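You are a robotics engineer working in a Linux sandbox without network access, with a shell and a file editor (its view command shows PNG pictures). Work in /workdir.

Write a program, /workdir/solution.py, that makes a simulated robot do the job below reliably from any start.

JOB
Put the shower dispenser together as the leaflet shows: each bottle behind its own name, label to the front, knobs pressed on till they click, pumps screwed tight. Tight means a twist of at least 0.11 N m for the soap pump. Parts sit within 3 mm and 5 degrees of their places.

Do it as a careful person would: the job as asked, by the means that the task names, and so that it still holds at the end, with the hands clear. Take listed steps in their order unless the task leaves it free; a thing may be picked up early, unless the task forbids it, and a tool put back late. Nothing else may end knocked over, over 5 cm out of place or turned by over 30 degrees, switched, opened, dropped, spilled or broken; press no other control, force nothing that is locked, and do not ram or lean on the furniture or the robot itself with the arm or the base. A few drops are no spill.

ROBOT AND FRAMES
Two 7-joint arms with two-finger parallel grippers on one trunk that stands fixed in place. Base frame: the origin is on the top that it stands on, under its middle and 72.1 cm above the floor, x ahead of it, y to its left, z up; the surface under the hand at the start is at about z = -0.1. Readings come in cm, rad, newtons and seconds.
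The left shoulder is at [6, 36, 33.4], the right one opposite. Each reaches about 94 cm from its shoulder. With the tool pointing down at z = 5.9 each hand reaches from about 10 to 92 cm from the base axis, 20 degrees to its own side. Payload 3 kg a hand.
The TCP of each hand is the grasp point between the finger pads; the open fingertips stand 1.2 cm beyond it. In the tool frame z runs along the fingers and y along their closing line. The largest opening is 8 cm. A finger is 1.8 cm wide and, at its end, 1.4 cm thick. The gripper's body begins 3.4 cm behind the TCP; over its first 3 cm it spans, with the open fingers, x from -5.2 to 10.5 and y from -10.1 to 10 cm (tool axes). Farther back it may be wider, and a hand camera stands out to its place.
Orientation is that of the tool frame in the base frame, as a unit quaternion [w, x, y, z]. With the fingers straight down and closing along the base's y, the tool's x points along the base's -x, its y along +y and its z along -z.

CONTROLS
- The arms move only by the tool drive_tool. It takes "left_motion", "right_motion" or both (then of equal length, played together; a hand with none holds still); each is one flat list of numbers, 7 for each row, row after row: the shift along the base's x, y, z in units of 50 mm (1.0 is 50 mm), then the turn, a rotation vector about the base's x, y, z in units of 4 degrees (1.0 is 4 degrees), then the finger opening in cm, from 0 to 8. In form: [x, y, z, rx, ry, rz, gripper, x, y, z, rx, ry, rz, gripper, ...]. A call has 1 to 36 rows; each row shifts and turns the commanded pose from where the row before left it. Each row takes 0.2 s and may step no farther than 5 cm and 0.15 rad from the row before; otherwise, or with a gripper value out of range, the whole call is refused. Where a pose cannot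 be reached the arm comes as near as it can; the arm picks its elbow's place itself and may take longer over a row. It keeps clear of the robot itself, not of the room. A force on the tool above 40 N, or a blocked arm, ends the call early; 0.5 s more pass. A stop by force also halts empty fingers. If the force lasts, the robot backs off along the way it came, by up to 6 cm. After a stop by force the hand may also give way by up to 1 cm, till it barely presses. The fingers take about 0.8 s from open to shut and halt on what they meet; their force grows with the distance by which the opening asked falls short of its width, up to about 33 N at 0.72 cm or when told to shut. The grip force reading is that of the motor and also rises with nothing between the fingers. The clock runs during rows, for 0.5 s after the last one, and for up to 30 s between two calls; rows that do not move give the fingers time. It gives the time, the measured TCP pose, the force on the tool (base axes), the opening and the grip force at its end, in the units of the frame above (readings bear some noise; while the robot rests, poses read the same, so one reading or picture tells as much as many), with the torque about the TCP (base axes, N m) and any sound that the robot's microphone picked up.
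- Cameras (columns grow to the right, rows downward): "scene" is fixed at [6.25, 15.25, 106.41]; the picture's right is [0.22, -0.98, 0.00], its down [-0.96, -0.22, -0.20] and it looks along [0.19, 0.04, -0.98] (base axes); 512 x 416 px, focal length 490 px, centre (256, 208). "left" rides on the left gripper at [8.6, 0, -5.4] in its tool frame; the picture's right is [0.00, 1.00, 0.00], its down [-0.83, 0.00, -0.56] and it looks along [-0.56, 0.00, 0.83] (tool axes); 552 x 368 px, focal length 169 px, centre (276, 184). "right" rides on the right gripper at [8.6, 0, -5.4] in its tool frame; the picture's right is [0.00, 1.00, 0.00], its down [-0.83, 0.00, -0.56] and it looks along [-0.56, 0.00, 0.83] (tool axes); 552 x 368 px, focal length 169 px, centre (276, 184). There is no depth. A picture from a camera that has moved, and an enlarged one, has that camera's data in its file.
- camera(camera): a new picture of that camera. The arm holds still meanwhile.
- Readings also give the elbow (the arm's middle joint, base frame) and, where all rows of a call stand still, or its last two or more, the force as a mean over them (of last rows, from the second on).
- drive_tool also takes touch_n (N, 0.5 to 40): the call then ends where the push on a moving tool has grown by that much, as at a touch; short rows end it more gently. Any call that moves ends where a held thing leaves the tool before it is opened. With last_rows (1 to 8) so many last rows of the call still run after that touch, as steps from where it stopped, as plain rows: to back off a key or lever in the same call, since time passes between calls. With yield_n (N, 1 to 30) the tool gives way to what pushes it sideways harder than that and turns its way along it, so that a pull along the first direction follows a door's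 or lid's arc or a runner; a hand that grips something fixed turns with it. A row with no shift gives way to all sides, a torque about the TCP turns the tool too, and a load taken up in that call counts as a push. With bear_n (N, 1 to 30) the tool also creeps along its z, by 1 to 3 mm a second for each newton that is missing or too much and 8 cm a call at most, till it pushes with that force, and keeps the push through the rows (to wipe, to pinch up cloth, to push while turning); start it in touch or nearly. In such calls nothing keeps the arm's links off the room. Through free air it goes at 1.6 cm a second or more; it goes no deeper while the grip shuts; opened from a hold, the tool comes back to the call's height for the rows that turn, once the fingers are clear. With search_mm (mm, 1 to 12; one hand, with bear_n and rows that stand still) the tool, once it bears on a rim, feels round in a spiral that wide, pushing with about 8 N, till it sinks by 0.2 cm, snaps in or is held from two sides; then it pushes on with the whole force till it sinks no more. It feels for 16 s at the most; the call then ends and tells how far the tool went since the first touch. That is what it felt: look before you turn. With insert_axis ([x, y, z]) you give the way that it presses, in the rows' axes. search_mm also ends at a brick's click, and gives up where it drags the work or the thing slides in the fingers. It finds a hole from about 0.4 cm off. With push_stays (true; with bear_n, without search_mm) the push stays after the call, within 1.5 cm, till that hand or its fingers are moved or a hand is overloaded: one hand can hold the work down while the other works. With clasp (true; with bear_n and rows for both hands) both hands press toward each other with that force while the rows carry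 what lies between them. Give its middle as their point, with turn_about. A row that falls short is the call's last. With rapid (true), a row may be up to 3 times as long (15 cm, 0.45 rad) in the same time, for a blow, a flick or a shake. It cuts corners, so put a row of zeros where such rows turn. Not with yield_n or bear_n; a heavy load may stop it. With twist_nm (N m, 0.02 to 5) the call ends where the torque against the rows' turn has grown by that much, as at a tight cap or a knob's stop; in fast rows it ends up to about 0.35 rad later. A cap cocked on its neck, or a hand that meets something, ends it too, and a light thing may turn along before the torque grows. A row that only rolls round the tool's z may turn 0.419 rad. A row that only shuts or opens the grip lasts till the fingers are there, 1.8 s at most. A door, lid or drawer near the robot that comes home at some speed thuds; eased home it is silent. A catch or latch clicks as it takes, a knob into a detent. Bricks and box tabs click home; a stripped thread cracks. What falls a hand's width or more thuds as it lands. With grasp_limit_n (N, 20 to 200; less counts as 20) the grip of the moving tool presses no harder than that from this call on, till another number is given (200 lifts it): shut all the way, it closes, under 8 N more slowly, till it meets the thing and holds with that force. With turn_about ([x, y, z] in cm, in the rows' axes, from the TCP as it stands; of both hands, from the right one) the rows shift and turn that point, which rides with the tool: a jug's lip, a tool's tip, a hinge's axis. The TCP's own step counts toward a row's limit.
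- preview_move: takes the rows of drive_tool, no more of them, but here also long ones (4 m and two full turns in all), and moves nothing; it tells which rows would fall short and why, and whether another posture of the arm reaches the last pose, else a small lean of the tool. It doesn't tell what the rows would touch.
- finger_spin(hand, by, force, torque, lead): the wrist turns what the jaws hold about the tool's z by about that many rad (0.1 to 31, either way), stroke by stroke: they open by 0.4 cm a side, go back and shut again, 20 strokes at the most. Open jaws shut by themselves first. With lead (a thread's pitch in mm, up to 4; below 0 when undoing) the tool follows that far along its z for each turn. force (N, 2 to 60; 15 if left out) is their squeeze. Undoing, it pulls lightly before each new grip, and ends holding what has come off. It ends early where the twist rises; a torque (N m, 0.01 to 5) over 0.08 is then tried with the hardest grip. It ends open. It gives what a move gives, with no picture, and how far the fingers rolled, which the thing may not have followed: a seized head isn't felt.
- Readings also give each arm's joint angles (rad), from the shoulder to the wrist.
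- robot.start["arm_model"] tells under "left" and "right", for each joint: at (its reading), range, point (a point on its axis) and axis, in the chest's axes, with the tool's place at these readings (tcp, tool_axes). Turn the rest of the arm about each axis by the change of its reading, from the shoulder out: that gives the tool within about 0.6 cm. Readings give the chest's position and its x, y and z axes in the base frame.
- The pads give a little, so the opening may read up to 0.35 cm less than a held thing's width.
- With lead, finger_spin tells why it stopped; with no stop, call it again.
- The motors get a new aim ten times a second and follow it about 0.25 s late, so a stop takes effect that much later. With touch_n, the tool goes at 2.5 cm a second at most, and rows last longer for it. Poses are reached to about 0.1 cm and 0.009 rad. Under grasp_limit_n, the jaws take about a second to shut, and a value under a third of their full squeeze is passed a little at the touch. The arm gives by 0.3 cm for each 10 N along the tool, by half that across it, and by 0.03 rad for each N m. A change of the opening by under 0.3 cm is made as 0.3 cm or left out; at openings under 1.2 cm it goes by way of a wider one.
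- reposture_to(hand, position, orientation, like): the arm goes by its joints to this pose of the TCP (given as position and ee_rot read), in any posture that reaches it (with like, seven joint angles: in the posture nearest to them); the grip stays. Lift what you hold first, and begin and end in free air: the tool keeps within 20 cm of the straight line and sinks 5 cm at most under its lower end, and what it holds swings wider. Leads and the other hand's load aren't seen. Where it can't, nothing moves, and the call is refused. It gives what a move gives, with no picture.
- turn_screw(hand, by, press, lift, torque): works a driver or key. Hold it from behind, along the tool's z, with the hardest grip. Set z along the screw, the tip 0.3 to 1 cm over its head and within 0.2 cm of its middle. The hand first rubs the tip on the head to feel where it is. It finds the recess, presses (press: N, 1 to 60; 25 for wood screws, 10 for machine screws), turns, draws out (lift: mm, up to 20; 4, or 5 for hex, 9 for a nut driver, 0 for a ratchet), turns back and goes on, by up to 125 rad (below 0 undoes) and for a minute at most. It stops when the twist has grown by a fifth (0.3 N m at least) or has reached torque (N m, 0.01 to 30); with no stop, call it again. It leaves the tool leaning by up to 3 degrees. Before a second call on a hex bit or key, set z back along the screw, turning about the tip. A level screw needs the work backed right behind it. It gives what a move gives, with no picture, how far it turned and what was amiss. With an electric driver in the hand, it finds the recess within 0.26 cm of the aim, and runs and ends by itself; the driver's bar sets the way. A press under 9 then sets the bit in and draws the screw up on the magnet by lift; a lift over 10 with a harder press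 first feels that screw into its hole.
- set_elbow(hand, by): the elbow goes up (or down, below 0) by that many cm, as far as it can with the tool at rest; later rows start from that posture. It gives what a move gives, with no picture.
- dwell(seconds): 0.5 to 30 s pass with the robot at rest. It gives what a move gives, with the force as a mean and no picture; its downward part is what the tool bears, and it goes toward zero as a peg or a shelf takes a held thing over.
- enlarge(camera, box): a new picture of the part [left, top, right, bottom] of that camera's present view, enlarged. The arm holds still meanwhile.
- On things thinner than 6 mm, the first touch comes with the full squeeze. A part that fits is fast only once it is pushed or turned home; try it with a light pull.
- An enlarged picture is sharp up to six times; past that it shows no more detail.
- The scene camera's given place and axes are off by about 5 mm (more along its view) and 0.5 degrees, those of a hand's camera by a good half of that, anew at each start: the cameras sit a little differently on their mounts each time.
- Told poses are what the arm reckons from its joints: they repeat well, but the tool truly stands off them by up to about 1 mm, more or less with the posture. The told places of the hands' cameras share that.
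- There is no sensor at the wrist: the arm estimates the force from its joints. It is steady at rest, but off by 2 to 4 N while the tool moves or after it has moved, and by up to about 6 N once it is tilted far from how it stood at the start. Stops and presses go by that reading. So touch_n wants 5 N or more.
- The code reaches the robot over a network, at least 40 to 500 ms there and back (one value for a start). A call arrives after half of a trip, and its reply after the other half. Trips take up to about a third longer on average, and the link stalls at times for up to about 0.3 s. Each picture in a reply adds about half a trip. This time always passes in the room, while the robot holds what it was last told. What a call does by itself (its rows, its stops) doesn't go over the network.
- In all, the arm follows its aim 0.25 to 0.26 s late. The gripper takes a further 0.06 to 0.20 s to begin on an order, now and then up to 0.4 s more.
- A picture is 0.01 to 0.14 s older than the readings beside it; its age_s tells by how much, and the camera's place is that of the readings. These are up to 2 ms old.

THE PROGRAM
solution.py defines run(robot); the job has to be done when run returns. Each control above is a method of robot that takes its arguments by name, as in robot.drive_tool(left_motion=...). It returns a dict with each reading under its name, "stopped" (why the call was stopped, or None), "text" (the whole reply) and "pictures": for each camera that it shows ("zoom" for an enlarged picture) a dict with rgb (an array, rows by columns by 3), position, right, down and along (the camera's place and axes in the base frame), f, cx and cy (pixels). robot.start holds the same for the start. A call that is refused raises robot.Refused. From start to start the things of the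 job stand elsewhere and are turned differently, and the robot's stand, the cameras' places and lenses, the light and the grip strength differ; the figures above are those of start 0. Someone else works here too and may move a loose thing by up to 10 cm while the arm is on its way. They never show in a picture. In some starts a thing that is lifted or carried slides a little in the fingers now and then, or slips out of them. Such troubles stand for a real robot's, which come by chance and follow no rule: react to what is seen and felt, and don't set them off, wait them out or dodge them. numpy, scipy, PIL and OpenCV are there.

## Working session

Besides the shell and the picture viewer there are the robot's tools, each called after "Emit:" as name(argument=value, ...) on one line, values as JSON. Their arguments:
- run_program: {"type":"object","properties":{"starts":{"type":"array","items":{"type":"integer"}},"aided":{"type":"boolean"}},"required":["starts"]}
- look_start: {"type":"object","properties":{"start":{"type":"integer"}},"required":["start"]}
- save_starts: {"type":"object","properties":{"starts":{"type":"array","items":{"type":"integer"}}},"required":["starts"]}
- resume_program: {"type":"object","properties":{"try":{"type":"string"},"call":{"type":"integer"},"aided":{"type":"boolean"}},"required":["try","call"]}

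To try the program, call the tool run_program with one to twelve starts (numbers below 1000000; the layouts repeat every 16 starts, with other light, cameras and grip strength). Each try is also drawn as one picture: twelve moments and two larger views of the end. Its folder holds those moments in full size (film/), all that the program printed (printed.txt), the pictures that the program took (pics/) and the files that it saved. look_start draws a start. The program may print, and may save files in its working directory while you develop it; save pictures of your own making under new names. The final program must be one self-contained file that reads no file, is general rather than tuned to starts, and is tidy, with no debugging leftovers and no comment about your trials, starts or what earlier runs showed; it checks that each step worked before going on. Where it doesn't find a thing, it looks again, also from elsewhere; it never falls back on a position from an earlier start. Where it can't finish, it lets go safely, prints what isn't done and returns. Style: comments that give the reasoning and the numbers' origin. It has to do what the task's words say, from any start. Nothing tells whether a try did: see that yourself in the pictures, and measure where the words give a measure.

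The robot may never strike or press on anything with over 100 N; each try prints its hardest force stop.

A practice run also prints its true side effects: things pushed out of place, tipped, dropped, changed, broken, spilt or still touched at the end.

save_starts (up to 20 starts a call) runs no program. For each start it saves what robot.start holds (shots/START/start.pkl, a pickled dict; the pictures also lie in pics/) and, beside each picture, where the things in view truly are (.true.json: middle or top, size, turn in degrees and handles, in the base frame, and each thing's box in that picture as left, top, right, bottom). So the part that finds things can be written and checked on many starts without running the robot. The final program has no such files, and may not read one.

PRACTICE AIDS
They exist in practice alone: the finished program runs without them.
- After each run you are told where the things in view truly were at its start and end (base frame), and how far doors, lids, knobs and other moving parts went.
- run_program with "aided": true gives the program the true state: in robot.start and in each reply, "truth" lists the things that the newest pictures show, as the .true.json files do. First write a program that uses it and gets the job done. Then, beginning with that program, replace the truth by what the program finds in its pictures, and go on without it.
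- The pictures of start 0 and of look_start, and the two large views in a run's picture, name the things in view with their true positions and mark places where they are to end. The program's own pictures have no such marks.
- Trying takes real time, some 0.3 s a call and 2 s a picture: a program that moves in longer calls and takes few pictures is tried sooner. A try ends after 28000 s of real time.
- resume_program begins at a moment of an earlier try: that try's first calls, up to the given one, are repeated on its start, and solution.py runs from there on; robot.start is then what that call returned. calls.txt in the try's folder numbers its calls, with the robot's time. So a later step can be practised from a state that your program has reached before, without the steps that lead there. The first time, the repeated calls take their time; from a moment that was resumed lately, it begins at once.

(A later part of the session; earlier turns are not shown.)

```bash
cd /workdir; cat src/10_basics.py src/20_parts.py src/55_kit.py
```

```text
"""Put the shower dispenser together: drip dish, three bottles, locking bar, two knobs, three pumps.

The hand cameras are first calibrated on their own fingers and on the caddy. Each part is then found by its colour,
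measured by fitting its shape to the picture's edges, gripped, measured again in the fingers, let down into its seat
until it touches, and looked at once more. A step that fails raises Trouble; the job then looks for whatever has been
moved or has fallen, and tries again.

Lengths are in cm, angles in rad and forces in N. The file reads from the tools up: poses and shapes, pictures, arm
kinematics, finding, moving, handling, fitting, and last the job itself.
"""

import contextlib
import copy
import itertools

import cv2
import numpy as np
from scipy import ndimage
from scipy.sparse.csgraph import dijkstra
from scipy.spatial import ConvexHull
from scipy.spatial.transform import Rotation

# ---------------------------------------------------------------------------
# Poses: 4 x 4 matrices, in cm
# ---------------------------------------------------------------------------

HANDS = ("left", "right")
UP = np.array([0.0, 0.0, 1.0])
rad = np.radians


def turn(vector):
    return cv2.Rodrigues(np.asarray(vector, float))[0]


def turn_vector(matrix):
    return Rotation.from_matrix(matrix).as_rotvec()


def frame(place=(0, 0, 0), axes=np.eye(3)):
    pose = np.eye(4)
    pose[:3, :3], pose[:3, 3] = axes, place
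    return pose


def shift(x=0.0, y=0.0, z=0.0):
    return frame((x, y, z))


def spin(x=0.0, y=0.0, z=0.0):
    return frame(axes=turn((x, y, z)))


def nudge(six):
    return frame(six[:3], turn(six[3:]))


def inverse(pose):
    return frame(-pose[:3, :3].T @ pose[:3, 3], pose[:3, :3].T)


def apply(pose, points):
    return np.asarray(points, float) @ pose[:3, :3].T + pose[:3, 3]


def unit(vector):
    return vector / np.maximum(np.linalg.norm(vector, axis=-1, keepdims=True), 1e-9)


def wrap(angle, period=2 * np.pi):
    return (angle + period / 2) % period - period / 2


def heading(pose):
    return np.arctan2(pose[1, 0], pose[0, 0])


def tilt(pose):
    return np.arccos(np.clip(pose[2, 2], -1, 1))


def apart(one, other):
    return np.linalg.norm(one[:3, 3] - other[:3, 3])


def angle_between(one, other):
    return np.linalg.norm(turn_vector(one[:3, :3] @ other[:3, :3].T))


# ---------------------------------------------------------------------------
# Shapes: unions of convex solids, each given by its corners
# ---------------------------------------------------------------------------

def box(x0, x1, y0, y1, z0, z1):
    return np.array(list(itertools.product((x0, x1), (y0, y1), (z0, z1))), float)


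def lathe(profile, x=0.0, y=0.0, sides=28):
    """A round solid, from (radius, height) pairs."""
    angles = np.arange(sides) * 2 * np.pi / sides
    return np.array([(x + r * np.cos(a), y + r * np.sin(a), z) for r, z in profile for a in angles])


def rounded(half_x, half_y, radius, profile):
    """A block with round corners, from (inset, height) pairs."""
    points = []
    for quarter, (sx, sy) in enumerate(((1, 1), (-1, 1), (-1, -1), (1, -1))):
        for a in (quarter + np.linspace(0, 1, 4)) * np.pi / 2:
            points += [(sx * (half_x - radius) + (radius - inset) * np.cos(a),
                        sy * (half_y - radius) + (radius - inset) * np.sin(a), z) for inset, z in profile]
    return np.array(points)


class Shape:
    """Knows which of its edges show from a given place, and what it hides."""

    def __init__(self, solids, spacing=0.4):
        self.solids = solids
        self.corners = np.vstack(solids)
        self.middle = (self.corners.min(0) + self.corners.max(0)) / 2
        self.radius = np.linalg.norm(self.corners - self.middle, axis=1).max()
        pivot = (solids[0].min(0) + solids[0].max(0)) / 2
        self.turned_over = frame(pivot) @ spin(x=np.pi) @ frame(-pivot)     # this leaves its main solid in place
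        self.planes, ends, shares, faces, weights = [], [], [], [], []
        first = 0
        for solid in solids:
            hull = ConvexHull(solid)
            self.planes.append(np.unique(hull.equations.round(5), axis=0).astype(np.float32))
            for i, (triangle, beside) in enumerate(zip(hull.simplices, hull.neighbors)):
                for k, j in enumerate(beside):
                    normals = hull.equations[[i, j], :3]
                    if j < i or normals[0] @ normals[1] > 0.99999:
                        continue
                    a, b = np.delete(triangle, k)
                    length = np.linalg.norm(solid[a] - solid[b])
                    count = max(1, round(length / spacing))
                    ends += [(first + a, first + b)] * count
                    shares += list((np.arange(count) + 0.5) / count)
                    faces += [normals] * count
                    weights += [length / count / spacing] * count
            first += len(solid)
        self.ends, self.shares = np.array(ends), np.array(shares)[:, None]
        a, b = self.corners[self.ends.T]
        self.points, self.tangents = a + (b - a) * self.shares, unit(b - a)
        self.faces, self.weights = np.array(faces), np.array(weights)
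        self.sharp = np.sum(self.faces[:, 0] * self.faces[:, 1], 1) < 0.5

    def hides(self, eye, points, skin=0.012):
        """Which sight lines from the eye to the points pass through the shape, deeper than skin."""
        hidden = np.zeros(len(points), bool)
        rays = (points - eye).astype(np.float32)
        for planes in self.planes:
            outside = (planes[:, :3] @ eye + planes[:, 3] + skin).astype(np.float32)
            rate = rays @ planes[:, :3].T + np.float32(1e-9)
            crossing = -outside / rate
            enter = np.where(rate < 0, crossing, 0).max(1, initial=0)
            leave = np.where(rate > 0, crossing, 1).min(1, initial=1)
            hidden |= enter < leave
        return hidden

    def edges_from(self, eye):
        """Indices of the edge points on an outline or on a sharp crease."""
        facing = np.einsum("nkj,nj->nk", self.faces, eye - self.points) > 0
        shown = np.flatnonzero((facing[:, 0] != facing[:, 1]) | (facing.all(1) & self.sharp))
        return shown[~self.hides(eye, self.points[shown])]


# ---------------------------------------------------------------------------
# The parts. Sizes (cm) are measured from calibrated close-up pictures.
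# A part's origin is under its middle, x runs along it and -y is its front.
# ---------------------------------------------------------------------------

FLOOR = 0.8                 # of the caddy's pockets
ROW_Y = 2.25                # the line of pockets and posts
PITCH = 6.8                 # from pocket to pocket
POST_X = 10.8
SHOULDER = 9.8              # of the seated bottles: the bar lies on it
BAR_THICK = 0.8
BAR_REST = 0.9              # height of the wooden rest that the bar comes on
BOTTLE_HIGH = 11.9
KNOB_HIGH = 2.0
FINGERTIP = 1.2             # beyond the grasp point
DISH_Y = -2.85
RIB_PITCH = 1.58            # of the ribs in the dish
RACK_HIGH = 9.4             # the pumps' collars stand on the rack's top
PUMP_TOP = 4.5              # above the collar's lower rim, which is the pump's origin
TUBE = 8.8                  # below it
THREAD_TOP = 11.5           # height of the collar's rim in the caddy where the thread takes it
LEAD = 0.3                  # of the thread, per turn
THREAD = 4 * np.pi          # it is two turns long, so the nozzle ends as it was set on

CADDY = Shape([
    box(-12, 12, -5.55, 5.55, 0, 0.55),
    box(-9.8, 9.8, -0.77, -0.43, 0.3, 4.1),
    box(-9.8, 9.8, 4.95, 5.25, 0.3, 4.75),
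    box(-9.7, 9.7, -5.15, -4.95, 0.3, 1.0),
    *[solid for s in (1, -1) for solid in (
        box(s * 2.7, s * 4.1, -0.5, 5.0, 0.3, 3.45),
        box(s * 9.5, s * 9.79, -0.5, 5.0, 0.3, 3.45),
        box(s * 9.5, s * 9.69, -5.0, -0.6, 0.3, 1.0),
        lathe([(0.6, 0.3), (0.6, 9.7)], s * POST_X, ROW_Y, 20),
        lathe([(0.4, 9), (0.4, 11.65), (0.26, 11.95)], s * POST_X, ROW_Y, 20))]], 0.5)
# Openings are drawn as thin lids, which gives their rims as edges.
DISH = Shape([rounded(9.4, 2.0, 0.5, [(0.2, 0), (0, 0.4), (0, 1.4), (0.1, 1.5)]),
              rounded(9.08, 1.68, 0.2, [(0, 1.45), (0, 1.501)])])
BOTTLE = Shape([rounded(2.6, 2.6, 0.5, [(0.49, 0), (0.25, 0.07), (0.07, 0.25), (0, 0.5),
                                        (0, 8.5), (0.07, 8.75), (0.25, 8.93), (0.49, 9)]),
                lathe([(1.2, 8.5), (1.2, 11.8), (1.1, BOTTLE_HIGH)]),
                lathe([(0.89, 11.85), (0.89, BOTTLE_HIGH + 0.001)])], 0.25)
BAR = Shape([box(-12, 12, -2, 2, 0, BAR_THICK),
             *[lathe([(r, 0.75), (r, BAR_THICK + 0.001)], x)
               for x, r in ((-POST_X, 0.46), (-PITCH, 1.29), (0, 1.29), (PITCH, 1.29), (POST_X, 0.46))]])
KNOB = Shape([lathe([(0.95, 0), (0.95, 1.55), (0.8, 1.83), (0.4, KNOB_HIGH)]),
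              lathe([(0.42, -0.001), (0.42, 0.05)])], 0.12)
PUMP = Shape([lathe([(1.6, 0), (1.6, 1.8), (1.42, 2.1)]),
              lathe([(0.44, 1), (0.44, 3.6)]),
              lathe([(1.15, 3.3), (1.15, 4.4), (1.06, PUMP_TOP)]),
              box(-0.39, 0.39, -3.58, -0.5, 3.75, 4.3),
              lathe([(0.25, -TUBE), (0.25, 1)], sides=12),
              lathe([(0.48, -1.8), (0.48, 1)], sides=12)], 0.2)
NOZZLE = Shape(PUMP.solids[3:4], 0.2)
RACK_HOLES = [(x, 0, RACK_HIGH) for x in (-7, 0, 7)]
RACK = Shape([box(-10.5, 10.5, -2.1, 2.1, 8.5, RACK_HIGH),
              box(-10.49, -9.5, -2.09, 2.09, 0, 9), box(9.5, 10.49, -2.09, 2.09, 0, 9),
              *[lathe([(0.58, z - 0.05), (0.58, z + 0.001)], x) for x, _, z in RACK_HOLES]], 0.4)
LEAFLET_LEAN = shift(0, -9.65, 0.15) @ spin(x=rad(-30))
LEAFLET = Shape([apply(LEAFLET_LEAN, box(-21, 21, 0, 0.2, 0, 30.4))], 1.5)
LEAFLET_BERTH = Shape([box(-23, 23, -0.8, 2, 0, 32)], 30)      # it is only seen from afar, so it gets more room

# One finger, from its pad's face (y = 0) outward, in tool axes: dark pad, metal tip, shank.
FINGER = Shape([np.array([(s * x, y, z) for s in (1, -1) for x, y, z in corners]) for corners in (
    ((0.88, 0, -0.54), (1.09, 0.83, -0.71), (0.88, 0, 0.8), (0.7, 0, 1.11), (0.4, 0, 1.21),
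     (1.09, 0.83, 0.74), (0.85, 0.83, 1.0)),
    ((1.08, 0.8, -0.7), (1.08, 1.29, -0.7), (1.08, 0.8, 0.74), (1.08, 1.29, 0.64), (0.85, 1.25, 0.95)),
    ((1.07, 0.69, -0.72), (1.07, 1.43, -0.72), (1.07, 1.85, -2.6), (1.07, 2.6, -2.6),
     (1.07, 1.85, -3.7), (1.07, 2.6, -3.7)))], 0.08)
PALM = Shape([box(-2.2, 2.2, -30, 30, -9, -3.55)], 9)


# ---------------------------------------------------------------------------
# The kit: how each part is held and where it belongs
# ---------------------------------------------------------------------------

def pointing_down(yaw, pitch=0.0):
    """Tool axes with the fingers down. The hand camera looks along the heading yaw; pitch lowers its gaze."""
    return spin(z=yaw) @ spin(y=np.pi + pitch)


ALL_ROUND = rad(np.arange(0, 360, 30))
HALF_TURNS = (0, np.pi)
# A hand may lean about its closing line, which helps near an arm's foot and beside tall things.
LEANS = (0, 0.3, -0.3, 0.6, -0.6)
FINE_LEANS = (*LEANS, 0.15, -0.15, 0.45, -0.45, 0.8, -0.8)


def holds_at(places, yaws, leans=LEANS):
    """(cost, tool pose in the part's frame) for each (x, y, z, cost) place of the grasp point."""
    return [(cost + 3 * abs(lean), shift(x, y, z) @ pointing_down(yaw, lean))
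            for x, y, z, cost in places for yaw in yaws for lean in leans]


def resting(shape, axes):
    """The pose of a shape that is turned like this, on the table's top and centred on the origin."""
    corners = apply(axes, shape.corners[shape.corners[:, 2] >= 0])
    return shift(*-corners.mean(0)[:2], -corners[:, 2].min()) @ axes


def lying(shape, roll=0.0, lean=np.pi / 2):
    return resting(shape, spin(y=lean) @ spin(z=roll))


def hand_uppermost(rests, hold):
    return max(rests, key=lambda rest: np.min(HAND_BALLS[:, :3] @ (rest @ hold)[2, :3]))


# Where to take a part that has fallen over: (distance above its axis, height on the part, cost).
# The distance keeps the fingertips off the table, and the palm off a bottle's body.
FALLEN_GRASPS = {BOTTLE: [(1.4, 6.5, 0), (1.4, 4.0, 0.3), (0, 10.7, 1.0)],
                 KNOB: [(0.55, 1.7, 0), (0.55, 1.0, 0.5), (0, 0.4, 0)],
                 PUMP: [(0.2, 1.2, 0), (0.4, -3.0, 3.0), (0.7, -6.0, 4.0)]}
# (height, width): below that height a part has another width than where it is usually held.
LOWER_WIDTHS = {BOTTLE: [(9.0, 5.2)], PUMP: [(-1.0, 0.5), (2.6, 3.2)]}
# Less good holds for tight corners: a knob off the pads' middle, a bottle from the side, the dish by an end.
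SPARE_HOLDS = {KNOB: [(cost, spin(z=yaw) @ hold) for yaw in rad(np.arange(0, 360, 6)) for cost, hold in
                      holds_at([(x, 0, 1.65, 1.0) for x in (0.5, -0.5)], [0], np.arange(-0.9, 0.91, 0.15))],
               BOTTLE: holds_at([(0, 0, 10.7, 0)], ALL_ROUND + rad(15), (*LEANS, 0.9, -0.9, -1.2)),
               DISH: holds_at([(x, 0, 1.8, 1.5) for x in (9.25, -9.25)], rad([90, -90]), LEANS[:3])}


class Part(Thing):
    """A thing that goes into the dispenser."""

    STEEPEST = 0.35     # rad: tilted farther than this it counts as fallen

    def __init__(self, name, shape, colour, rests, period, width, holds, seats, entry):
        super().__init__(name, shape, colour, rests, period)
        self.width = width          # between the fingers, in its usual holds
        self.holds = self.roomy(holds, 0.1)
        self.fallen = False         # whether it lies so that its usual holds are no use
        self.seats = seats          # poses in the caddy's frame, all equally right
        self.entry = entry          # how far above its seat it can first touch something
        self.seat = None            # its pose in the caddy's frame, once it is in there
        self.done = False           # seen in its seat and, for a knob or a pump, made fast
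        self.doubts = 0             # how often it has looked wrong there
        self.clicked = False        # of a knob
        self.turned = 0.0           # of a pump: how far down its thread it is (rad)
        self.clues = np.zeros(4)    # of a bottle, for each side from the front on: 1 has the label, -1 is bare

    def width_at(self, hold):
        return next((width for height, width in LOWER_WIDTHS.get(self.shape, []) if hold[2, 3] < height), self.width)

    def span_at(self, hold):
        """The room that it takes between fingers 2.2 cm wide, which is more if they cross it aslant."""
        skew = np.arcsin(min(abs(hold[2, 1]), 0.99))
        return round(min(self.width_at(hold) / np.cos(skew) + 2.2 * np.tan(skew), 2 * self.shape.radius), 1)

    def is_firm(self, hold):
        """Whether this hold is good for more than pulling the part out of a corner."""
        return abs(hold[2, 1]) < 0.2 and hold[2, 3] > -1

    def is_ready(self, hold):
        """Whether it can go straight to its seat like this. A pump has to be held by its head for that."""
        return self.facing and self.is_firm(hold) and not (self.fallen and self.shape is PUMP)

    def roomy(self, holds, least):
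        """Those of the holds that leave this much room between the part and the hand's body or camera."""
        gaps = Blocks([(self.shape, np.eye(4))]).gap(*carried(np.array([hold for _, hold in holds]), HAND_BALLS))
        return list(itertools.compress(holds, gaps > least))

    def present_holds(self, cornered):
        if not self.fallen:
            return self.roomy(self.holds + SPARE_HOLDS.get(self.shape, []) * cornered, 0.1)
        return [(cost, hold) for cost, hold in self.roomy(self.fallen_holds(cornered), 0.4)
                if tilt(self.pose @ hold) > 1.9 and self.span_at(hold) < 6.7]

    def fallen_holds(self, cornered):
        """It is best taken with the hand leaning toward its top, so that the hand can also stand it up."""
        sides = ALL_ROUND[::3] if self.shape is BOTTLE else ALL_ROUND if tilt(self.pose) > 2.7 else \
            np.arctan2(self.pose[2, 1], self.pose[2, 0]) + np.array([0, 0.3, -0.3] if cornered else [0])
        skews = np.arange(-3, 4) * 0.3 if cornered and tilt(self.pose) < 2.7 and self.shape is not KNOB else [0]
        holds = [(cost + 2.5 * abs(lean - 0.8) + 4 * abs(skew) ** 0.3,
                  spin(z=side) @ shift(x, 0, z) @ spin(x=skew) @ pointing_down(yaw, lean * np.cos(yaw)))
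                 for side in sides for x, z, cost in FALLEN_GRASPS[self.shape] for skew in skews
                 for yaw in HALF_TURNS for lean in np.arange(0.05, 3.0, 0.3 if skew else 0.15)]
        if cornered and self.shape is KNOB:     # it is small enough to be pinched any way round
            above = inverse(self.pose) @ frame(self.middle + 0.6 * UP)
            holds += [(5 + abs(lean), above @ pointing_down(yaw, lean))
                      for yaw in rad(np.arange(0, 360, 8)) for lean in np.arange(-1, 1.01, 0.125)]
        return holds

    def stopovers(self, hold):
        """(cost, pose on the table) of the ways to leave the fallen part if this hold cannot stand it up."""
        # Lying in the open it offers better holds. A knob let go leaning by less than 40 degrees rights itself.
        rolls = rad(np.arange(0, 360, 90 if self.shape is BOTTLE else 10))
        return [(cost, hand_uppermost([lying(self.shape, roll, lean) for roll in rolls], hold))
                for lean, cost in [(np.pi / 2, 8)] + [(0.45, 2), (2.1, 10)] * (self.shape is KNOB)]

    @property
    def facing(self):
        """Whether it is known which side is its front."""
        return self.shape is not BOTTLE or self.clues[0] > self.clues[1:].max() + 0.3


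class Slab(Part):
    """The dish or the bar. Fallen, it is taken by one end, turned over in the air and laid down far end first."""

    STEEPEST = 0.5

    def width_at(self, hold):
        by_rim = abs(hold[1, 3]) > 1.65 or abs(hold[0, 3]) > 9
        return self.width if by_rim else np.ptp(self.shape.corners[:, 1:] @ hold[1:3, 1])

    def span_at(self, hold):
        return round(self.width_at(hold), 1)

    def is_firm(self, hold):
        return np.abs(hold[1:3, 1]).max() > 0.95

    def is_ready(self, hold):
        return self.is_firm(hold) and not self.fallen

    def fallen_holds(self, cornered):
        holds = []
        for side in ALL_ROUND[::1 if cornered else 3]:
            middle = frame(self.shape.middle) @ spin(x=side)
            # On edge the pads have to cover the dish's rim; else they go as deep as the table lets them.
            above = 1.5 if abs(np.sin(side)) > 0.95 else 1.5 - np.ptp(self.shape.corners @ middle[:3, 2]) / 2
            holds += [(2.5 * abs(lean - 1.1) + (8.2 - x) / 2 + 4 * abs(np.sin(2 * side)),
                       middle @ spin(z=end) @ shift(x, 0, above) @ pointing_down(yaw, lean * np.cos(yaw)))
                      for end in HALF_TURNS for x in (8.2, 4, 0) for yaw in HALF_TURNS
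                      for lean in np.arange(-0.6, 1.6, 0.15)]
        return holds

    def stopovers(self, hold):
        # Let go with one end on the table, it falls flat. The steep slopes need the fingers at the upper end.
        slopes = [0.2, -0.2, 0.4, -0.4] + [-np.sign(hold[0, 3]) * s for s in (0.6, 0.8, 1.0) if abs(hold[0, 3]) > 3]
        sloping = [(5 * abs(slope), lying(self.shape, lean=slope)) for slope in slopes if self.is_firm(hold)]
        return sloping + [(14, hand_uppermost([resting(self.shape, spin(x=side)) for side in ALL_ROUND], hold))]


class Kit:
    def __init__(self):
        upright, on_edge = [np.eye(4)], spin(x=np.pi / 2)
        self.leaflet = Thing("leaflet", LEAFLET, "print", upright)
        self.caddy = Thing("caddy", CADDY, "dark", upright)
        self.rack = Thing("rack", RACK, "wood", upright)
        # No finger fits between the seated dish and the wall behind it, so it is pinched by its front rim,
        # with the fingertips just above the caddy's lip. Held far from its middle it tends to droop.
        self.dish = Slab("drip dish", DISH, "pale", [*upright, resting(DISH, on_edge)], np.pi, 0.3,
                         holds_at([(x, y, 1.8, x * x / 16) for x in (0, 3.5, -3.5, 7, -7) for y in (1.85, -1.85)],
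                                  HALF_TURNS, FINE_LEANS),
                         [shift(0, DISH_Y, FLOOR) @ spin(z=yaw) for yaw in HALF_TURNS], 3.3)
        # By the neck, so that the hand may face any way. The name plates will give the seats.
        self.bottles = [Part(f"{name} bottle", BOTTLE, colour, [*upright, lying(BOTTLE)], np.pi / 2, 2.4,
                             holds_at([(0, 0, 10.7, 0)], ALL_ROUND), [], 4.0) for colour, name in BOTTLE_NAMES.items()]
        # The fingertips stay above its underside, which comes to lie on the bottles.
        self.bar = Slab("locking bar", BAR, "pale", [shift(z=BAR_REST), *upright, resting(BAR, on_edge)], np.pi, 4.0,
                        holds_at([(x, 0, 1.33, abs(x) / 2) for x in (0, 1.5, -1.5, 5.3, -5.3)], HALF_TURNS, FINE_LEANS),
                        [shift(0, ROW_Y, SHOULDER) @ spin(z=yaw) for yaw in HALF_TURNS], 2.9)
        self.knobs = [Part(f"{nth} knob", KNOB, "pale", [*upright, lying(KNOB)], 0, 1.9,
                           holds_at([(0, 0, 1.5, 0)], rad(np.arange(0, 360, 10)), FINE_LEANS),
                           [shift(x, ROW_Y, SHOULDER + BAR_THICK) @ spin(z=yaw)
                            for x in (-POST_X, POST_X) for yaw in ALL_ROUND], 1.4) for nth in ("first", "second")]
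        # By the head, with the nozzle between the fingers: at the collar they would sweep into the knobs.
        # Tightening turns a bottle through its play of about 2 degrees, so the nozzle starts a little ahead.
        self.pumps = [Part(f"{nth} pump", PUMP, "dark",
                           [shift(z=RACK_HIGH), *(lying(PUMP, roll) for roll in HALF_TURNS)], 2 * np.pi, 2.3,
                           holds_at([(0, 0, 4.0, 0)], rad([90, -90]), (0,))
                           + holds_at([(0, 0, 4.0, 0.5)], rad([65, 90, 115, -65, -90, -115])),
                           [shift(x, ROW_Y, THREAD_TOP) @ spin(z=0.02) for x in (-PITCH, 0, PITCH)], TUBE + 1.2)
                      for nth in ("first", "second", "third")]
        self.parts = [self.dish, *self.bottles, self.bar, *self.knobs, *self.pumps]     # in the leaflet's order
        self.things = [self.leaflet, self.caddy, self.rack, *self.parts]

    def seated(self):
        return [part for part in self.parts if part.seat is not None]

    def free_seats(self, part):
        taken = [other.seat for other in self.seated() if other is not part and other.shape is part.shape]
        return [seat for seat in part.seats if all(apart(seat, other) > 2 for other in taken)]

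    def put(self, part, seat):
        part.seat, part.pose = seat, self.caddy.pose @ seat
        part.askew = part.fallen = False

    def seat_under(self, part):
        """The free seat that the part is in, within 3 mm and 5 degrees, or None. A loose knob stands higher."""
        for seat in self.free_seats(part) * bool(part.facing):
            off = inverse(self.caddy.pose @ seat) @ part.pose
            angle, rise = (tilt(off), 1.0) if part.shape is KNOB else (angle_between(off, np.eye(4)), 0.3)
            if np.hypot(*off[:2, 3]) < 0.3 and abs(off[2, 3]) < rise and angle < rad(5):
                return seat
        return None

    def dispenser(self):
        """The caddy with all that is in it, as one thing to look for."""
        caddy = self.caddy
        solids = [apply(part.seat, solid) for part in self.seated() for solid in part.shape.solids]
        whole = Thing("caddy", Shape(CADDY.solids + solids, 0.5), "print", caddy.rests) if solids else copy.copy(caddy)
        whole.pose = caddy.last_pose if caddy.pose is None else caddy.pose
        return whole

    def lose_caddy(self):
        for thing in (self.caddy, *self.seated()):
            thing.lose()

    def move_caddy(self, pose):
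        self.caddy.pose = pose
        for part in self.seated():
            part.pose = pose @ part.seat
```

```bash
cd /workdir; cat src/75_survey.py
```

```text
# ---------------------------------------------------------------------------
# Keeping track of where things are
# ---------------------------------------------------------------------------

def patch(half_wide, y, low, high):
    """Sample points on an upright face."""
    return np.array([(x, y, z) for x in np.linspace(-half_wide, half_wide, 9) for z in np.linspace(low, high, 5)])


class Survey:
    """Finds the kit on the table, and keeps the things' poses up to date."""

    FOUND = 0.3         # a search score that only the thing itself reaches
    CLEAR = 0.45        # ... and that it reaches only in its true pose
    SEEN = 0.5          # a rightly placed shape finds over 0.6 of its edges, a misplaced one under 0.4

    def __init__(self, kit, eyes):
        self.kit, self.eyes, self.body, self.room = kit, eyes, eyes.body, eyes.room
        self.first = [eyes.view(picture, camera) for camera, picture in eyes.robot.start["pictures"].items()]
        self.room.table, self.room.width = find_table(self.first)

    def begin(self):
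        """Find the table, calibrate the cameras, and find all things. What stands tall comes first."""
        kit, room, eyes = self.kit, self.room, self.eyes
        views = self.overview()
        for hand in HANDS:
            eyes.find_fingers(hand, [view for view in self.first + views if view.camera == hand])
        room.table, room.width = find_table([view for view in self.first + views if view.camera != "scene"])
        views += [view for view in self.first if view.camera == "scene"]
        dump('survey.pkl', [raw(v) for v in views]) #DEV
        self.find((kit.leaflet, kit.caddy), views)
        self.locate(kit.leaflet, kit.caddy)
        room.cruise = BOTTLE_HIGH
        views += self.calibrate()
        for part in kit.parts:
            part.lose()
        self.find((*kit.bottles, kit.bar, kit.dish, *kit.pumps), views)
        self.locate(*kit.bottles, kit.bar, kit.dish, *kit.pumps)
        self.find_rack(views)
        self.find(kit.knobs, views)
        self.locate(*kit.knobs)
        more = itertools.accumulate([view] for view in self.side_views(kit.caddy, kit.caddy.corners()))
        if not kit.bottles[0].seats and not any(self.read_names(views) for views in more):
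            raise Trouble("the names on the caddy could not be read")
        room.bar_rest = kit.bar.pose
        for t in kit.things: print(t.name, P(t.pose), getattr(t, 'facing', '')) #DEV

    def overview(self):
        """Pictures nearly straight down, from over four spots of the table."""
        room, eyes, views = self.room, self.eyes, []
        for hand, across in (("left", 30), ("right", -4), ("right", -32), ("left", 10)):
            yaws = heading(room.table) + rad([-50, -25, 0, 25, 50])
            if eyes.stand_over(hand, apply(room.table, (-46, across, 0)), (44, 50), yaws, (0.3, 0.5), (0, 0.15)):
                views.append(eyes.wide(hand))
        return views

    def hands_for(self, spot):
        """An empty hand first, then the one with the spot nearer to the middle of its reach."""
        body = self.body
        return sorted(HANDS, key=lambda hand: (body.load[hand] is not None,
                                               abs(np.linalg.norm((spot - body.arms[hand].shoulder)[:2]) - 48)))

    def looks(self, thing):
        """Fresh pictures: of where the thing last was, then of the nearest places that none has shown well yet."""
        eyes, room = self.eyes, self.room
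        spots = room.spots(2.5, 3.0) + UP
        spots = spots[Blocks(room.placed() + self.body.fixed).gap(spots[:, None], 0.0) > 0.9]
        last = apply(room.table, (-46, 0, 0)) if thing.last_pose is None else apply(thing.last_pose, thing.shape.middle)
        odds = np.exp(-np.linalg.norm((spots - last)[:, :2], axis=1) / 12)
        nearness = np.exp(-np.sum((spots[:, None, :2] - spots[:, :2]) ** 2, 2) / 50)
        spot, yaws = np.r_[last[:2], room.level + 1], heading(room.table) + rad(np.arange(-120, 121, 30))
        for count in range(14):
            around = spot + box(-0.8, 0.8, -0.8, 0.8, 0, 0.5)

            def suits(eye):
                return count == 0 or room.share_in_sight(eye, around, thing) > 0.7

            for behind, hand in itertools.product(((0, 0.2), (0.4, 0.7)), self.hands_for(spot)):
                if eyes.stand_over(hand, spot, (28, 34, 42), yaws, (0.2, 0.45), behind, suits):
                    view = eyes.wide(hand)
                    yield [view, eyes.close(hand, spot[None], 12.0), eyes.wide("scene")]
                    hidden = cv2.dilate(eyes.hidden(view, thing).astype(np.uint8), np.ones((7, 7), np.uint8))
                    shown = view.shows(spots) & (sample(hidden, view.project(spots)) == 0)
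                    ranges = np.linalg.norm(spots[shown] - view.pose[:3, 3], axis=1)
                    odds[shown] *= np.interp(ranges, (35, 60), (0.03, 1))   # from 45 cm a knob is only 7 pixels wide
                    break
            odds *= 1 - np.exp(-np.sum((spots - spot) ** 2, 1) / 50)
            spot = spots[np.argmax(odds * (nearness @ odds))]

    def locate(self, *things):
        """Go looking for those of the things whose place isn't known. That may show that others have moved too."""
        for reviewing in (True, False):
            for thing in things:
                if thing.pose is None:
                    self.seek(thing, reviewing)

    def seek(self, thing, reviewing):
        examined = []
        for count, views in enumerate(self.looks(thing)):
            for moved in self.review(views[0]) if reviewing else ():
                self.find([moved], views, self.CLEAR)
            if thing in self.kit.parts:
                score, guess = self.eyes.search(thing, views, thing.rests)
                print('seek', thing.name, round(score, 2), P(guess)) #DEV
                # On top of something it isn't found as a thing on the table, so its last place is examined too.
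                guesses = [guess] * bool(score > 0.8 * self.FOUND) + [thing.last_pose] * (count == 0)
                for guess in guesses:
                    if thing.pose is None and guess is not None and all(apart(guess, other) > 3 for other in examined):
                        examined.append(guess)
                        self.examine(thing, guess)
            else:
                self.find([thing], views)
            if thing.pose is not None:
                return
        raise Trouble(f"the {thing.name} is nowhere to be seen")

    def examine(self, part, guess):
        """Find out from three sides how a part lies that was dropped, pushed or moved."""
        eyes, views = self.eyes, []
        around = np.vstack([apply(guess, part.shape.corners)] * 2)
        around[len(around) // 2:, 2] = self.room.level
        for view in self.side_views(part, around, 3.0):
            views.append(view)
            if len(views) == 3:
                break
        dump(f'ex_{eyes.robot.n}.pkl', (self.kit.parts.index(part), guess, [raw(v) for v in views])); checkpoint(eyes, f'x{eyes.robot.n}') #DEV
        score, pose = eyes.search_freely(part, views, guess) if len(views) > 1 else (0, None)
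        print('examined', part.name, round(score, 2), P(pose)) #DEV
        for v in views: show(v, [(part.shape, guess if pose is None else pose)], 'exam') #DEV
        if score > self.CLEAR:
            if part.shape is DISH and not self.ribs_agree(pose, views):
                pose = eyes.measure_freely(part, pose @ DISH.turned_over, views)[0]
                print('   turned over', P(pose)) #DEV
            pose = shift(z=max(0, self.room.level - apply(pose, part.shape.corners)[:, 2].min())) @ pose
            usual = shift(*pose[:2, 3], self.room.level) @ spin(z=heading(pose)) @ part.rests[0]
            usual, support = eyes.measure(part, usual, views, reaches=(0.6, 0.3, 0.1, 0), slack=0.03)
            part.fallen = tilt(pose) > part.STEEPEST
            # It most likely stands as usual, so any other pose has to fit better than that.
            part.askew = part.fallen or eyes.measure_freely(part, pose, views)[1] > support + 0.04
            self.note(part, pose if part.askew else usual, views)
            seat = self.kit.seat_under(part) if self.kit.caddy.pose is not None else None
            if seat is not None:
                self.kit.put(part, seat)
                part.done = part.shape not in (KNOB, PUMP)

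    @staticmethod
    def ribs_agree(pose, views):
        """Whether the dish's ribs show on the side that this pose takes for its top. Its outline hardly tells."""
        along, votes = np.linspace(-7, 7, 141), 0.0
        for view in views:
            line = sample(view.smooth(0.8).mean(2), view.project(apply(pose, np.outer(along, (1, 0, 0)) + DISH.middle)))
            line -= ndimage.gaussian_filter1d(line, 8)
            ripple = abs(np.mean(line * np.exp(2j * np.pi * along / RIB_PITCH)))    # 0.03 to 0.11 where they show
            votes += (ripple - 0.015) * unit(view.pose[:3, 3] - pose[:3, 3]) @ pose[:3, 2]
            print('   ripple', round(ripple, 3)) #DEV
        return votes > 0

    def review(self, view):
        """Check the loose things that this picture shows well. Returns those that are no longer there."""
        held = [load[0] for load in self.body.load.values() if load]
        gone = []
        for part in self.kit.parts:
            if part.pose is not None and part.seat is None and part not in held:
                score, share = likeness(view, part, part.pose, self.eyes.hidden(view, part))
                sight = view.pose[:3, 3] - part.middle
                if share > 0.7 and np.linalg.norm(sight) < min(40, 2.2 * sight[2]):
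                    if score < 0.35: print('   review', part.name, round(score, 2), round(share, 2)) #DEV
                    if score < 0.25:
                        gone.append(part)
        for part in gone:
            part.lose()
        return gone

    def find(self, things, views, enough=FOUND):
        """Look for things that stand in their usual way."""
        for thing in things:
            score, pose = self.eyes.search(self.kit.dispenser() if thing.shape is CADDY else thing, views)
            print('find', thing.name, round(score, 2), P(pose)) #DEV
            if score > enough:
                self.note(thing, pose, views)
                thing.askew = thing.fallen = False
            else:
                thing.lose()

    def confirm(self, part, view, roughly=False):
        """Measure the part anew, and raise Trouble unless it is about where it was taken to be."""
        planned, middle = part.pose, part.middle
        if roughly:
            score, share = likeness(view, part, planned, self.eyes.hidden(view, part))
            if share < 0.6 or score > 0.55 or part.askew:
                return
        if not part.askew:
            self.find([part], [view])
        if part.askew or part.pose is None:
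            # Against other things its colour may not tell, but its edges still do.
            spread = (0.3, 0.3, 0.02, 0.02, 0.02, 0.1)
            pose, support = self.eyes.measure(part, planned, [view], spread, (0.5, 0.2, 0), frame(middle))
            print('   confirm', P(pose), round(support, 2)) #DEV
            part.pose = pose if support > self.SEEN else None
        show(view, [(part.shape, planned if part.pose is None else part.pose)], 'pick') #DEV
        if part.pose is None or not part.has_stayed(planned, part.pose):
            part.last_pose = planned
            part.lose()
            raise Trouble(f"the {part.name} is not where it was")
        if roughly:
            part.pose = part.aligned(planned, part.pose)

    def note(self, thing, pose, views):
        """Take a newly found pose. Of those that look alike, keep the one nearest to the old."""
        stayed = thing.pose is not None and thing.has_stayed(thing.pose, pose)
        thing.pose = pose = thing.aligned(pose, thing.pose) if stayed else pose
        if thing.shape is CADDY:
            self.kit.move_caddy(pose)
        if thing.shape is BOTTLE:
            thing.clues *= stayed
            self.read_label(thing, views)

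    def find_rack(self, views):
        """The rack is as brown as the table, so it is found from the pumps that stand in it."""
        kit = self.kit
        spots = np.array([pump.pose[:2, 3] for pump in kit.pumps])
        along = np.linalg.svd(spots - spots.mean(0))[2][0]
        guess = shift(*spots.mean(0), self.room.level) @ spin(z=np.arctan2(along[1], along[0]))
        kit.rack.pose = self.eyes.measure(kit.rack, guess, views, (0.3, 0.3, 0, 0, 0, 0.03), (0.4, 0))[0]
        for pump in kit.pumps:
            pump.bearers = [kit.rack]

    def calibrate(self):
        """Both hand cameras see their own fingers, and the caddy from its front left and front right."""
        eyes, caddy, fingers, views, around = self.eyes, self.kit.caddy, [], [], []
        before = {hand: eyes.mount_error[hand].copy() for hand in HANDS}
        for hand in HANDS:
            front = heading(caddy.pose) + np.pi / 2
            for yaws, behind in (((-75, -55, -35), (0.1, 0.4, 0.7)), ((10, 30, 50), (0.6, 0.8))):
                if eyes.stand_over(hand, caddy.middle, (23, 27), front + rad(yaws), (-0.2, 0, 0.25), behind) \
                        or eyes.stand_over(hand, caddy.middle, (25, 32), front + 2 * rad(yaws)):
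                    views.append(eyes.close(hand, caddy.corners(), 1.5))
                fingers += eyes.finger_views(hand)
            around.append(eyes.wide(hand))
        dump('cal.pkl', [[raw(v) for v in vs] for vs in (fingers, views, around)]) #DEV
        support = eyes.calibrate(fingers, caddy, views) if views else 0
        print('cal', support, {h: np.round(e * [1, 1, 1, 57, 57, 57], 2) for h, e in eyes.mount_error.items()}, P(caddy.pose)) #DEV
        if support < self.SEEN:
            for hand in HANDS:
                eyes.mount_error[hand][:] = before[hand]
            caddy.lose()
            raise Trouble("the pictures of the caddy do not agree")
        self.room.level = caddy.pose[2, 3]
        self.read_names(views)
        return around

    def face_colour(self, thing, pose, points, colour, views):
        """How much a face that looks along -y has this colour, and how many pixels show it."""
        total = pixels = 0.0
        spots = apply(pose, points)
        for view in views:
            sight = view.pose[:3, 3] - spots.mean(0)
            slant = -unit(sight) @ pose[:3, 1]
            shown = view.shows(spots, self.room.placed([thing]))
            shown &= sample(view.robot.astype(np.uint8), view.project(spots)) == 0
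            if slant > 0.2 and shown.mean() > 0.5 and view.camera != "scene":
                area = np.ptp(points, axis=0)[[0, 2]].prod() * slant * shown.mean() * view.f ** 2 / (sight @ sight)
                total += area * sample(view.colours[colour], view.project(spots[shown])).mean()
                pixels += area
        return total / max(pixels, 1e-6), pixels

    def read_names(self, views):
        """Each name plate has the colour of its bottle."""
        caddy, bottles = self.kit.caddy, self.kit.bottles
        shares = np.array([[self.face_colour(caddy, caddy.pose @ shift(x), patch(2.7, -0.8, 2.9, 3.7), bottle.colour,
                                             views)[0] for x in (-PITCH, 0, PITCH)] for bottle in bottles])
        print('names', shares.round(2).tolist()) #DEV
        order = max(itertools.permutations(range(3)), key=lambda slots: shares[range(3), slots].sum())
        if np.sort(shares[range(3), order])[1] > 0.25:
            for bottle, slot in zip(bottles, order):
                bottle.seats = [shift((slot - 1) * PITCH, ROW_Y, FLOOR)]
        return bool(bottles[0].seats)

    def read_label(self, bottle, views):
        """Turn the bottle's pose so that -y is the side most likely to have the label."""
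        sides = [bottle.pose @ spin(z=k * np.pi / 2) for k in range(4)]
        bare, pixels = np.array([self.face_colour(bottle, side, patch(1.5, -2.62, 5.3, 7.2), bottle.colour, views)
                                 for side in sides]).T
        # A few pixels can mislead; some hundreds settle it.
        clues = (1 - 2 * bare) * np.minimum(pixels / 400, 1)
        clues = np.where(np.abs(clues) > 0.8 * np.abs(bottle.clues), clues, bottle.clues)
        print('   label', bottle.name, bare, pixels.round(), clues) #DEV
        front = int(np.argmax(clues + (0.1, 0, 0, 0)))
        bottle.pose, bottle.clues = sides[front], np.roll(clues, -front)

    def side_views(self, thing, points, spare=2.0):
        """Oblique pictures of these points, going round from the robot's side; if it is cramped, from farther off."""
        middle, used = (points.min(0) + points.max(0)) / 2, []

        def suits(eye):
            return all(np.linalg.norm(eye - earlier) > 0.4 * eye[2] for earlier in used) \
                and self.room.share_in_sight(eye, points[::1 + len(points) // 40], thing) > least

        near, far = ((23, 30), (0.45, 0.7)), ((28, 36, 46), (0.1, 0.3, 0.55, 0.9))
        for (heights, behind), least in ((near, 0.7), (far, 0.7), (far, 0.3)):
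            for side in (0, 90, -90, 180, 45, -45):
                yaws = heading(self.room.table) + rad(side + np.array([0, 25, -25]))
                for hand in self.hands_for(middle):
                    if self.eyes.stand_over(hand, middle, heights, yaws, (-0.2, 0.1), behind, suits):
                        self.body.set_opening(hand, 8)
                        view = self.eyes.close(hand, points, spare)
                        used.append(view.pose[:3, 3])
                        yield view
                        break

    def find_label(self, bottle):
        """Go round the bottle until its front is known. In a corner that may fail; it is then moved into the open."""
        for view in () if bottle.facing else self.side_views(bottle, bottle.corners()):
            self.confirm(bottle, view)
            if bottle.facing:
                break

    def measure_caddy(self, hand, good_view=False):
        """A partial view tells the caddy's heading badly, so it keeps the old one unless it has plainly been moved."""
        caddy, eyes = self.kit.caddy, self.eyes
        views, riders = [eyes.close(hand, caddy.corners(), 1.0)], self.kit.seated()
        pose, support = eyes.measure(caddy, caddy.pose, views, (0.5, 0.5, 0.03, 0, 0, 0.05 if good_view else 0.001),
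                                     (0.4, 0.15, 0), riders=riders)
        moved, better = eyes.measure(caddy, caddy.pose, views, (2, 2, 0.03, 0, 0, 0.2), (1.8, 0.9, 0.4, 0),
                                     riders=riders)
        print('   caddy', P(inverse(caddy.pose) @ pose), round(support, 2), P(inverse(caddy.pose) @ moved), round(better, 2)) #DEV
        if max(support, better) < self.SEEN:
            self.kit.lose_caddy()
            raise Trouble("the caddy is not where it was")
        self.kit.move_caddy(moved if better > support + 0.06 else pose)
        show(views[0], [(t.shape, t.pose) for t in [caddy, *self.kit.seated()]], 'caddy', self.room) #DEV

    def view_seated(self, part):
        """A close picture of a part in the caddy: best from the front, but a pump from the side, for its nozzle."""
        front = heading(self.kit.caddy.pose) + np.pi / 2
        best = ((55, 70, 85), (0.1, 0.3)) if part.shape is PUMP else ((5, 20, 40), (0.45, 0.65))
        signs = (-1) ** part.doubts if part.doubts else (1, -1)
        for sides, behind in (best, ((30, 50, 70, 100), (0, 0.25, 0.5))):
            for hand in sorted(HANDS, key=lambda hand: apart(self.body.tool(hand), part.pose)):
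                if self.eyes.stand_over(hand, part.middle, (25, 30), front + rad(np.outer(signs, sides).ravel()),
                                        (-0.1, 0.2), behind):
                    self.body.set_opening(hand, 8)
                    self.measure_caddy(hand, good_view=True)
                    return self.eyes.close(hand, part.corners()[part.corners()[:, 2] > part.pose[2, 3] - 1], 1.5)
        raise NoWay(f"no hand can get a view of the {part.name}")

    def nozzle_lag(self, pump, view):
        """How far a seated pump has stayed behind the turn that the fingers gave it."""
        body = [(Shape(PUMP.solids[:3]), pump.pose)]
        hidden = view.robot | covered(view, body + [(PUMP, other.pose) for other in self.kit.pumps
                                                    if other.seat is not None and other is not pump])
        nozzle = Thing("nozzle", NOZZLE, "dark", [])
        sighting = Sighting(view, NOZZLE, lambda x: inverse(view.pose) @ pump.pose @ spin(z=x[0]), body)
        # The nozzle meets a finger at 47 degrees, so it cannot lag much more than that.
        angles = rad(np.arange(-16, 65, 2))
        scores = [sighting.support([angle]) + np.prod(likeness(view, nozzle, pump.pose @ spin(z=angle), hidden))
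                  for angle in angles]
        print('   nozzle', np.round(scores, 1)[::2]) #DEV
        return fit([sighting], [1.0], (0.2, 0), angles[[np.argmax(scores)]])[0]

    def is_in_seat(self, part, view):
        """Whether the picture shows the part where it should be, within the 3 mm and 5 degrees allowed.

        One picture tells height and lean badly, so a pose that differs in those has to fit clearly better."""
        yaw = 0.1 if part.period else 0
        pose, support = self.eyes.measure(part, part.pose, [view], (0.3, 0.3, 0.02, 0, 0, yaw), (0.3, 0.1, 0))
        raised, better = self.eyes.measure(part, part.pose, [view], (0.5, 0.5, 0.5, 0.05, 0.05, yaw), (0.8, 0.3, 0))
        print('   seat', part.name, P(inverse(part.pose) @ pose), round(support, 2), P(inverse(part.pose) @ raised), round(better, 2)) #DEV
        if better > support + 0.13:
            pose, support = raised, better
        show(view, [(part.shape, pose)], 'seat') #DEV
        if part.shape is BOTTLE:
            self.read_label(part, [view])
        return support > 0.35 and apart(pose, part.pose) < 0.3 and angle_between(pose, part.pose) < rad(5)
```

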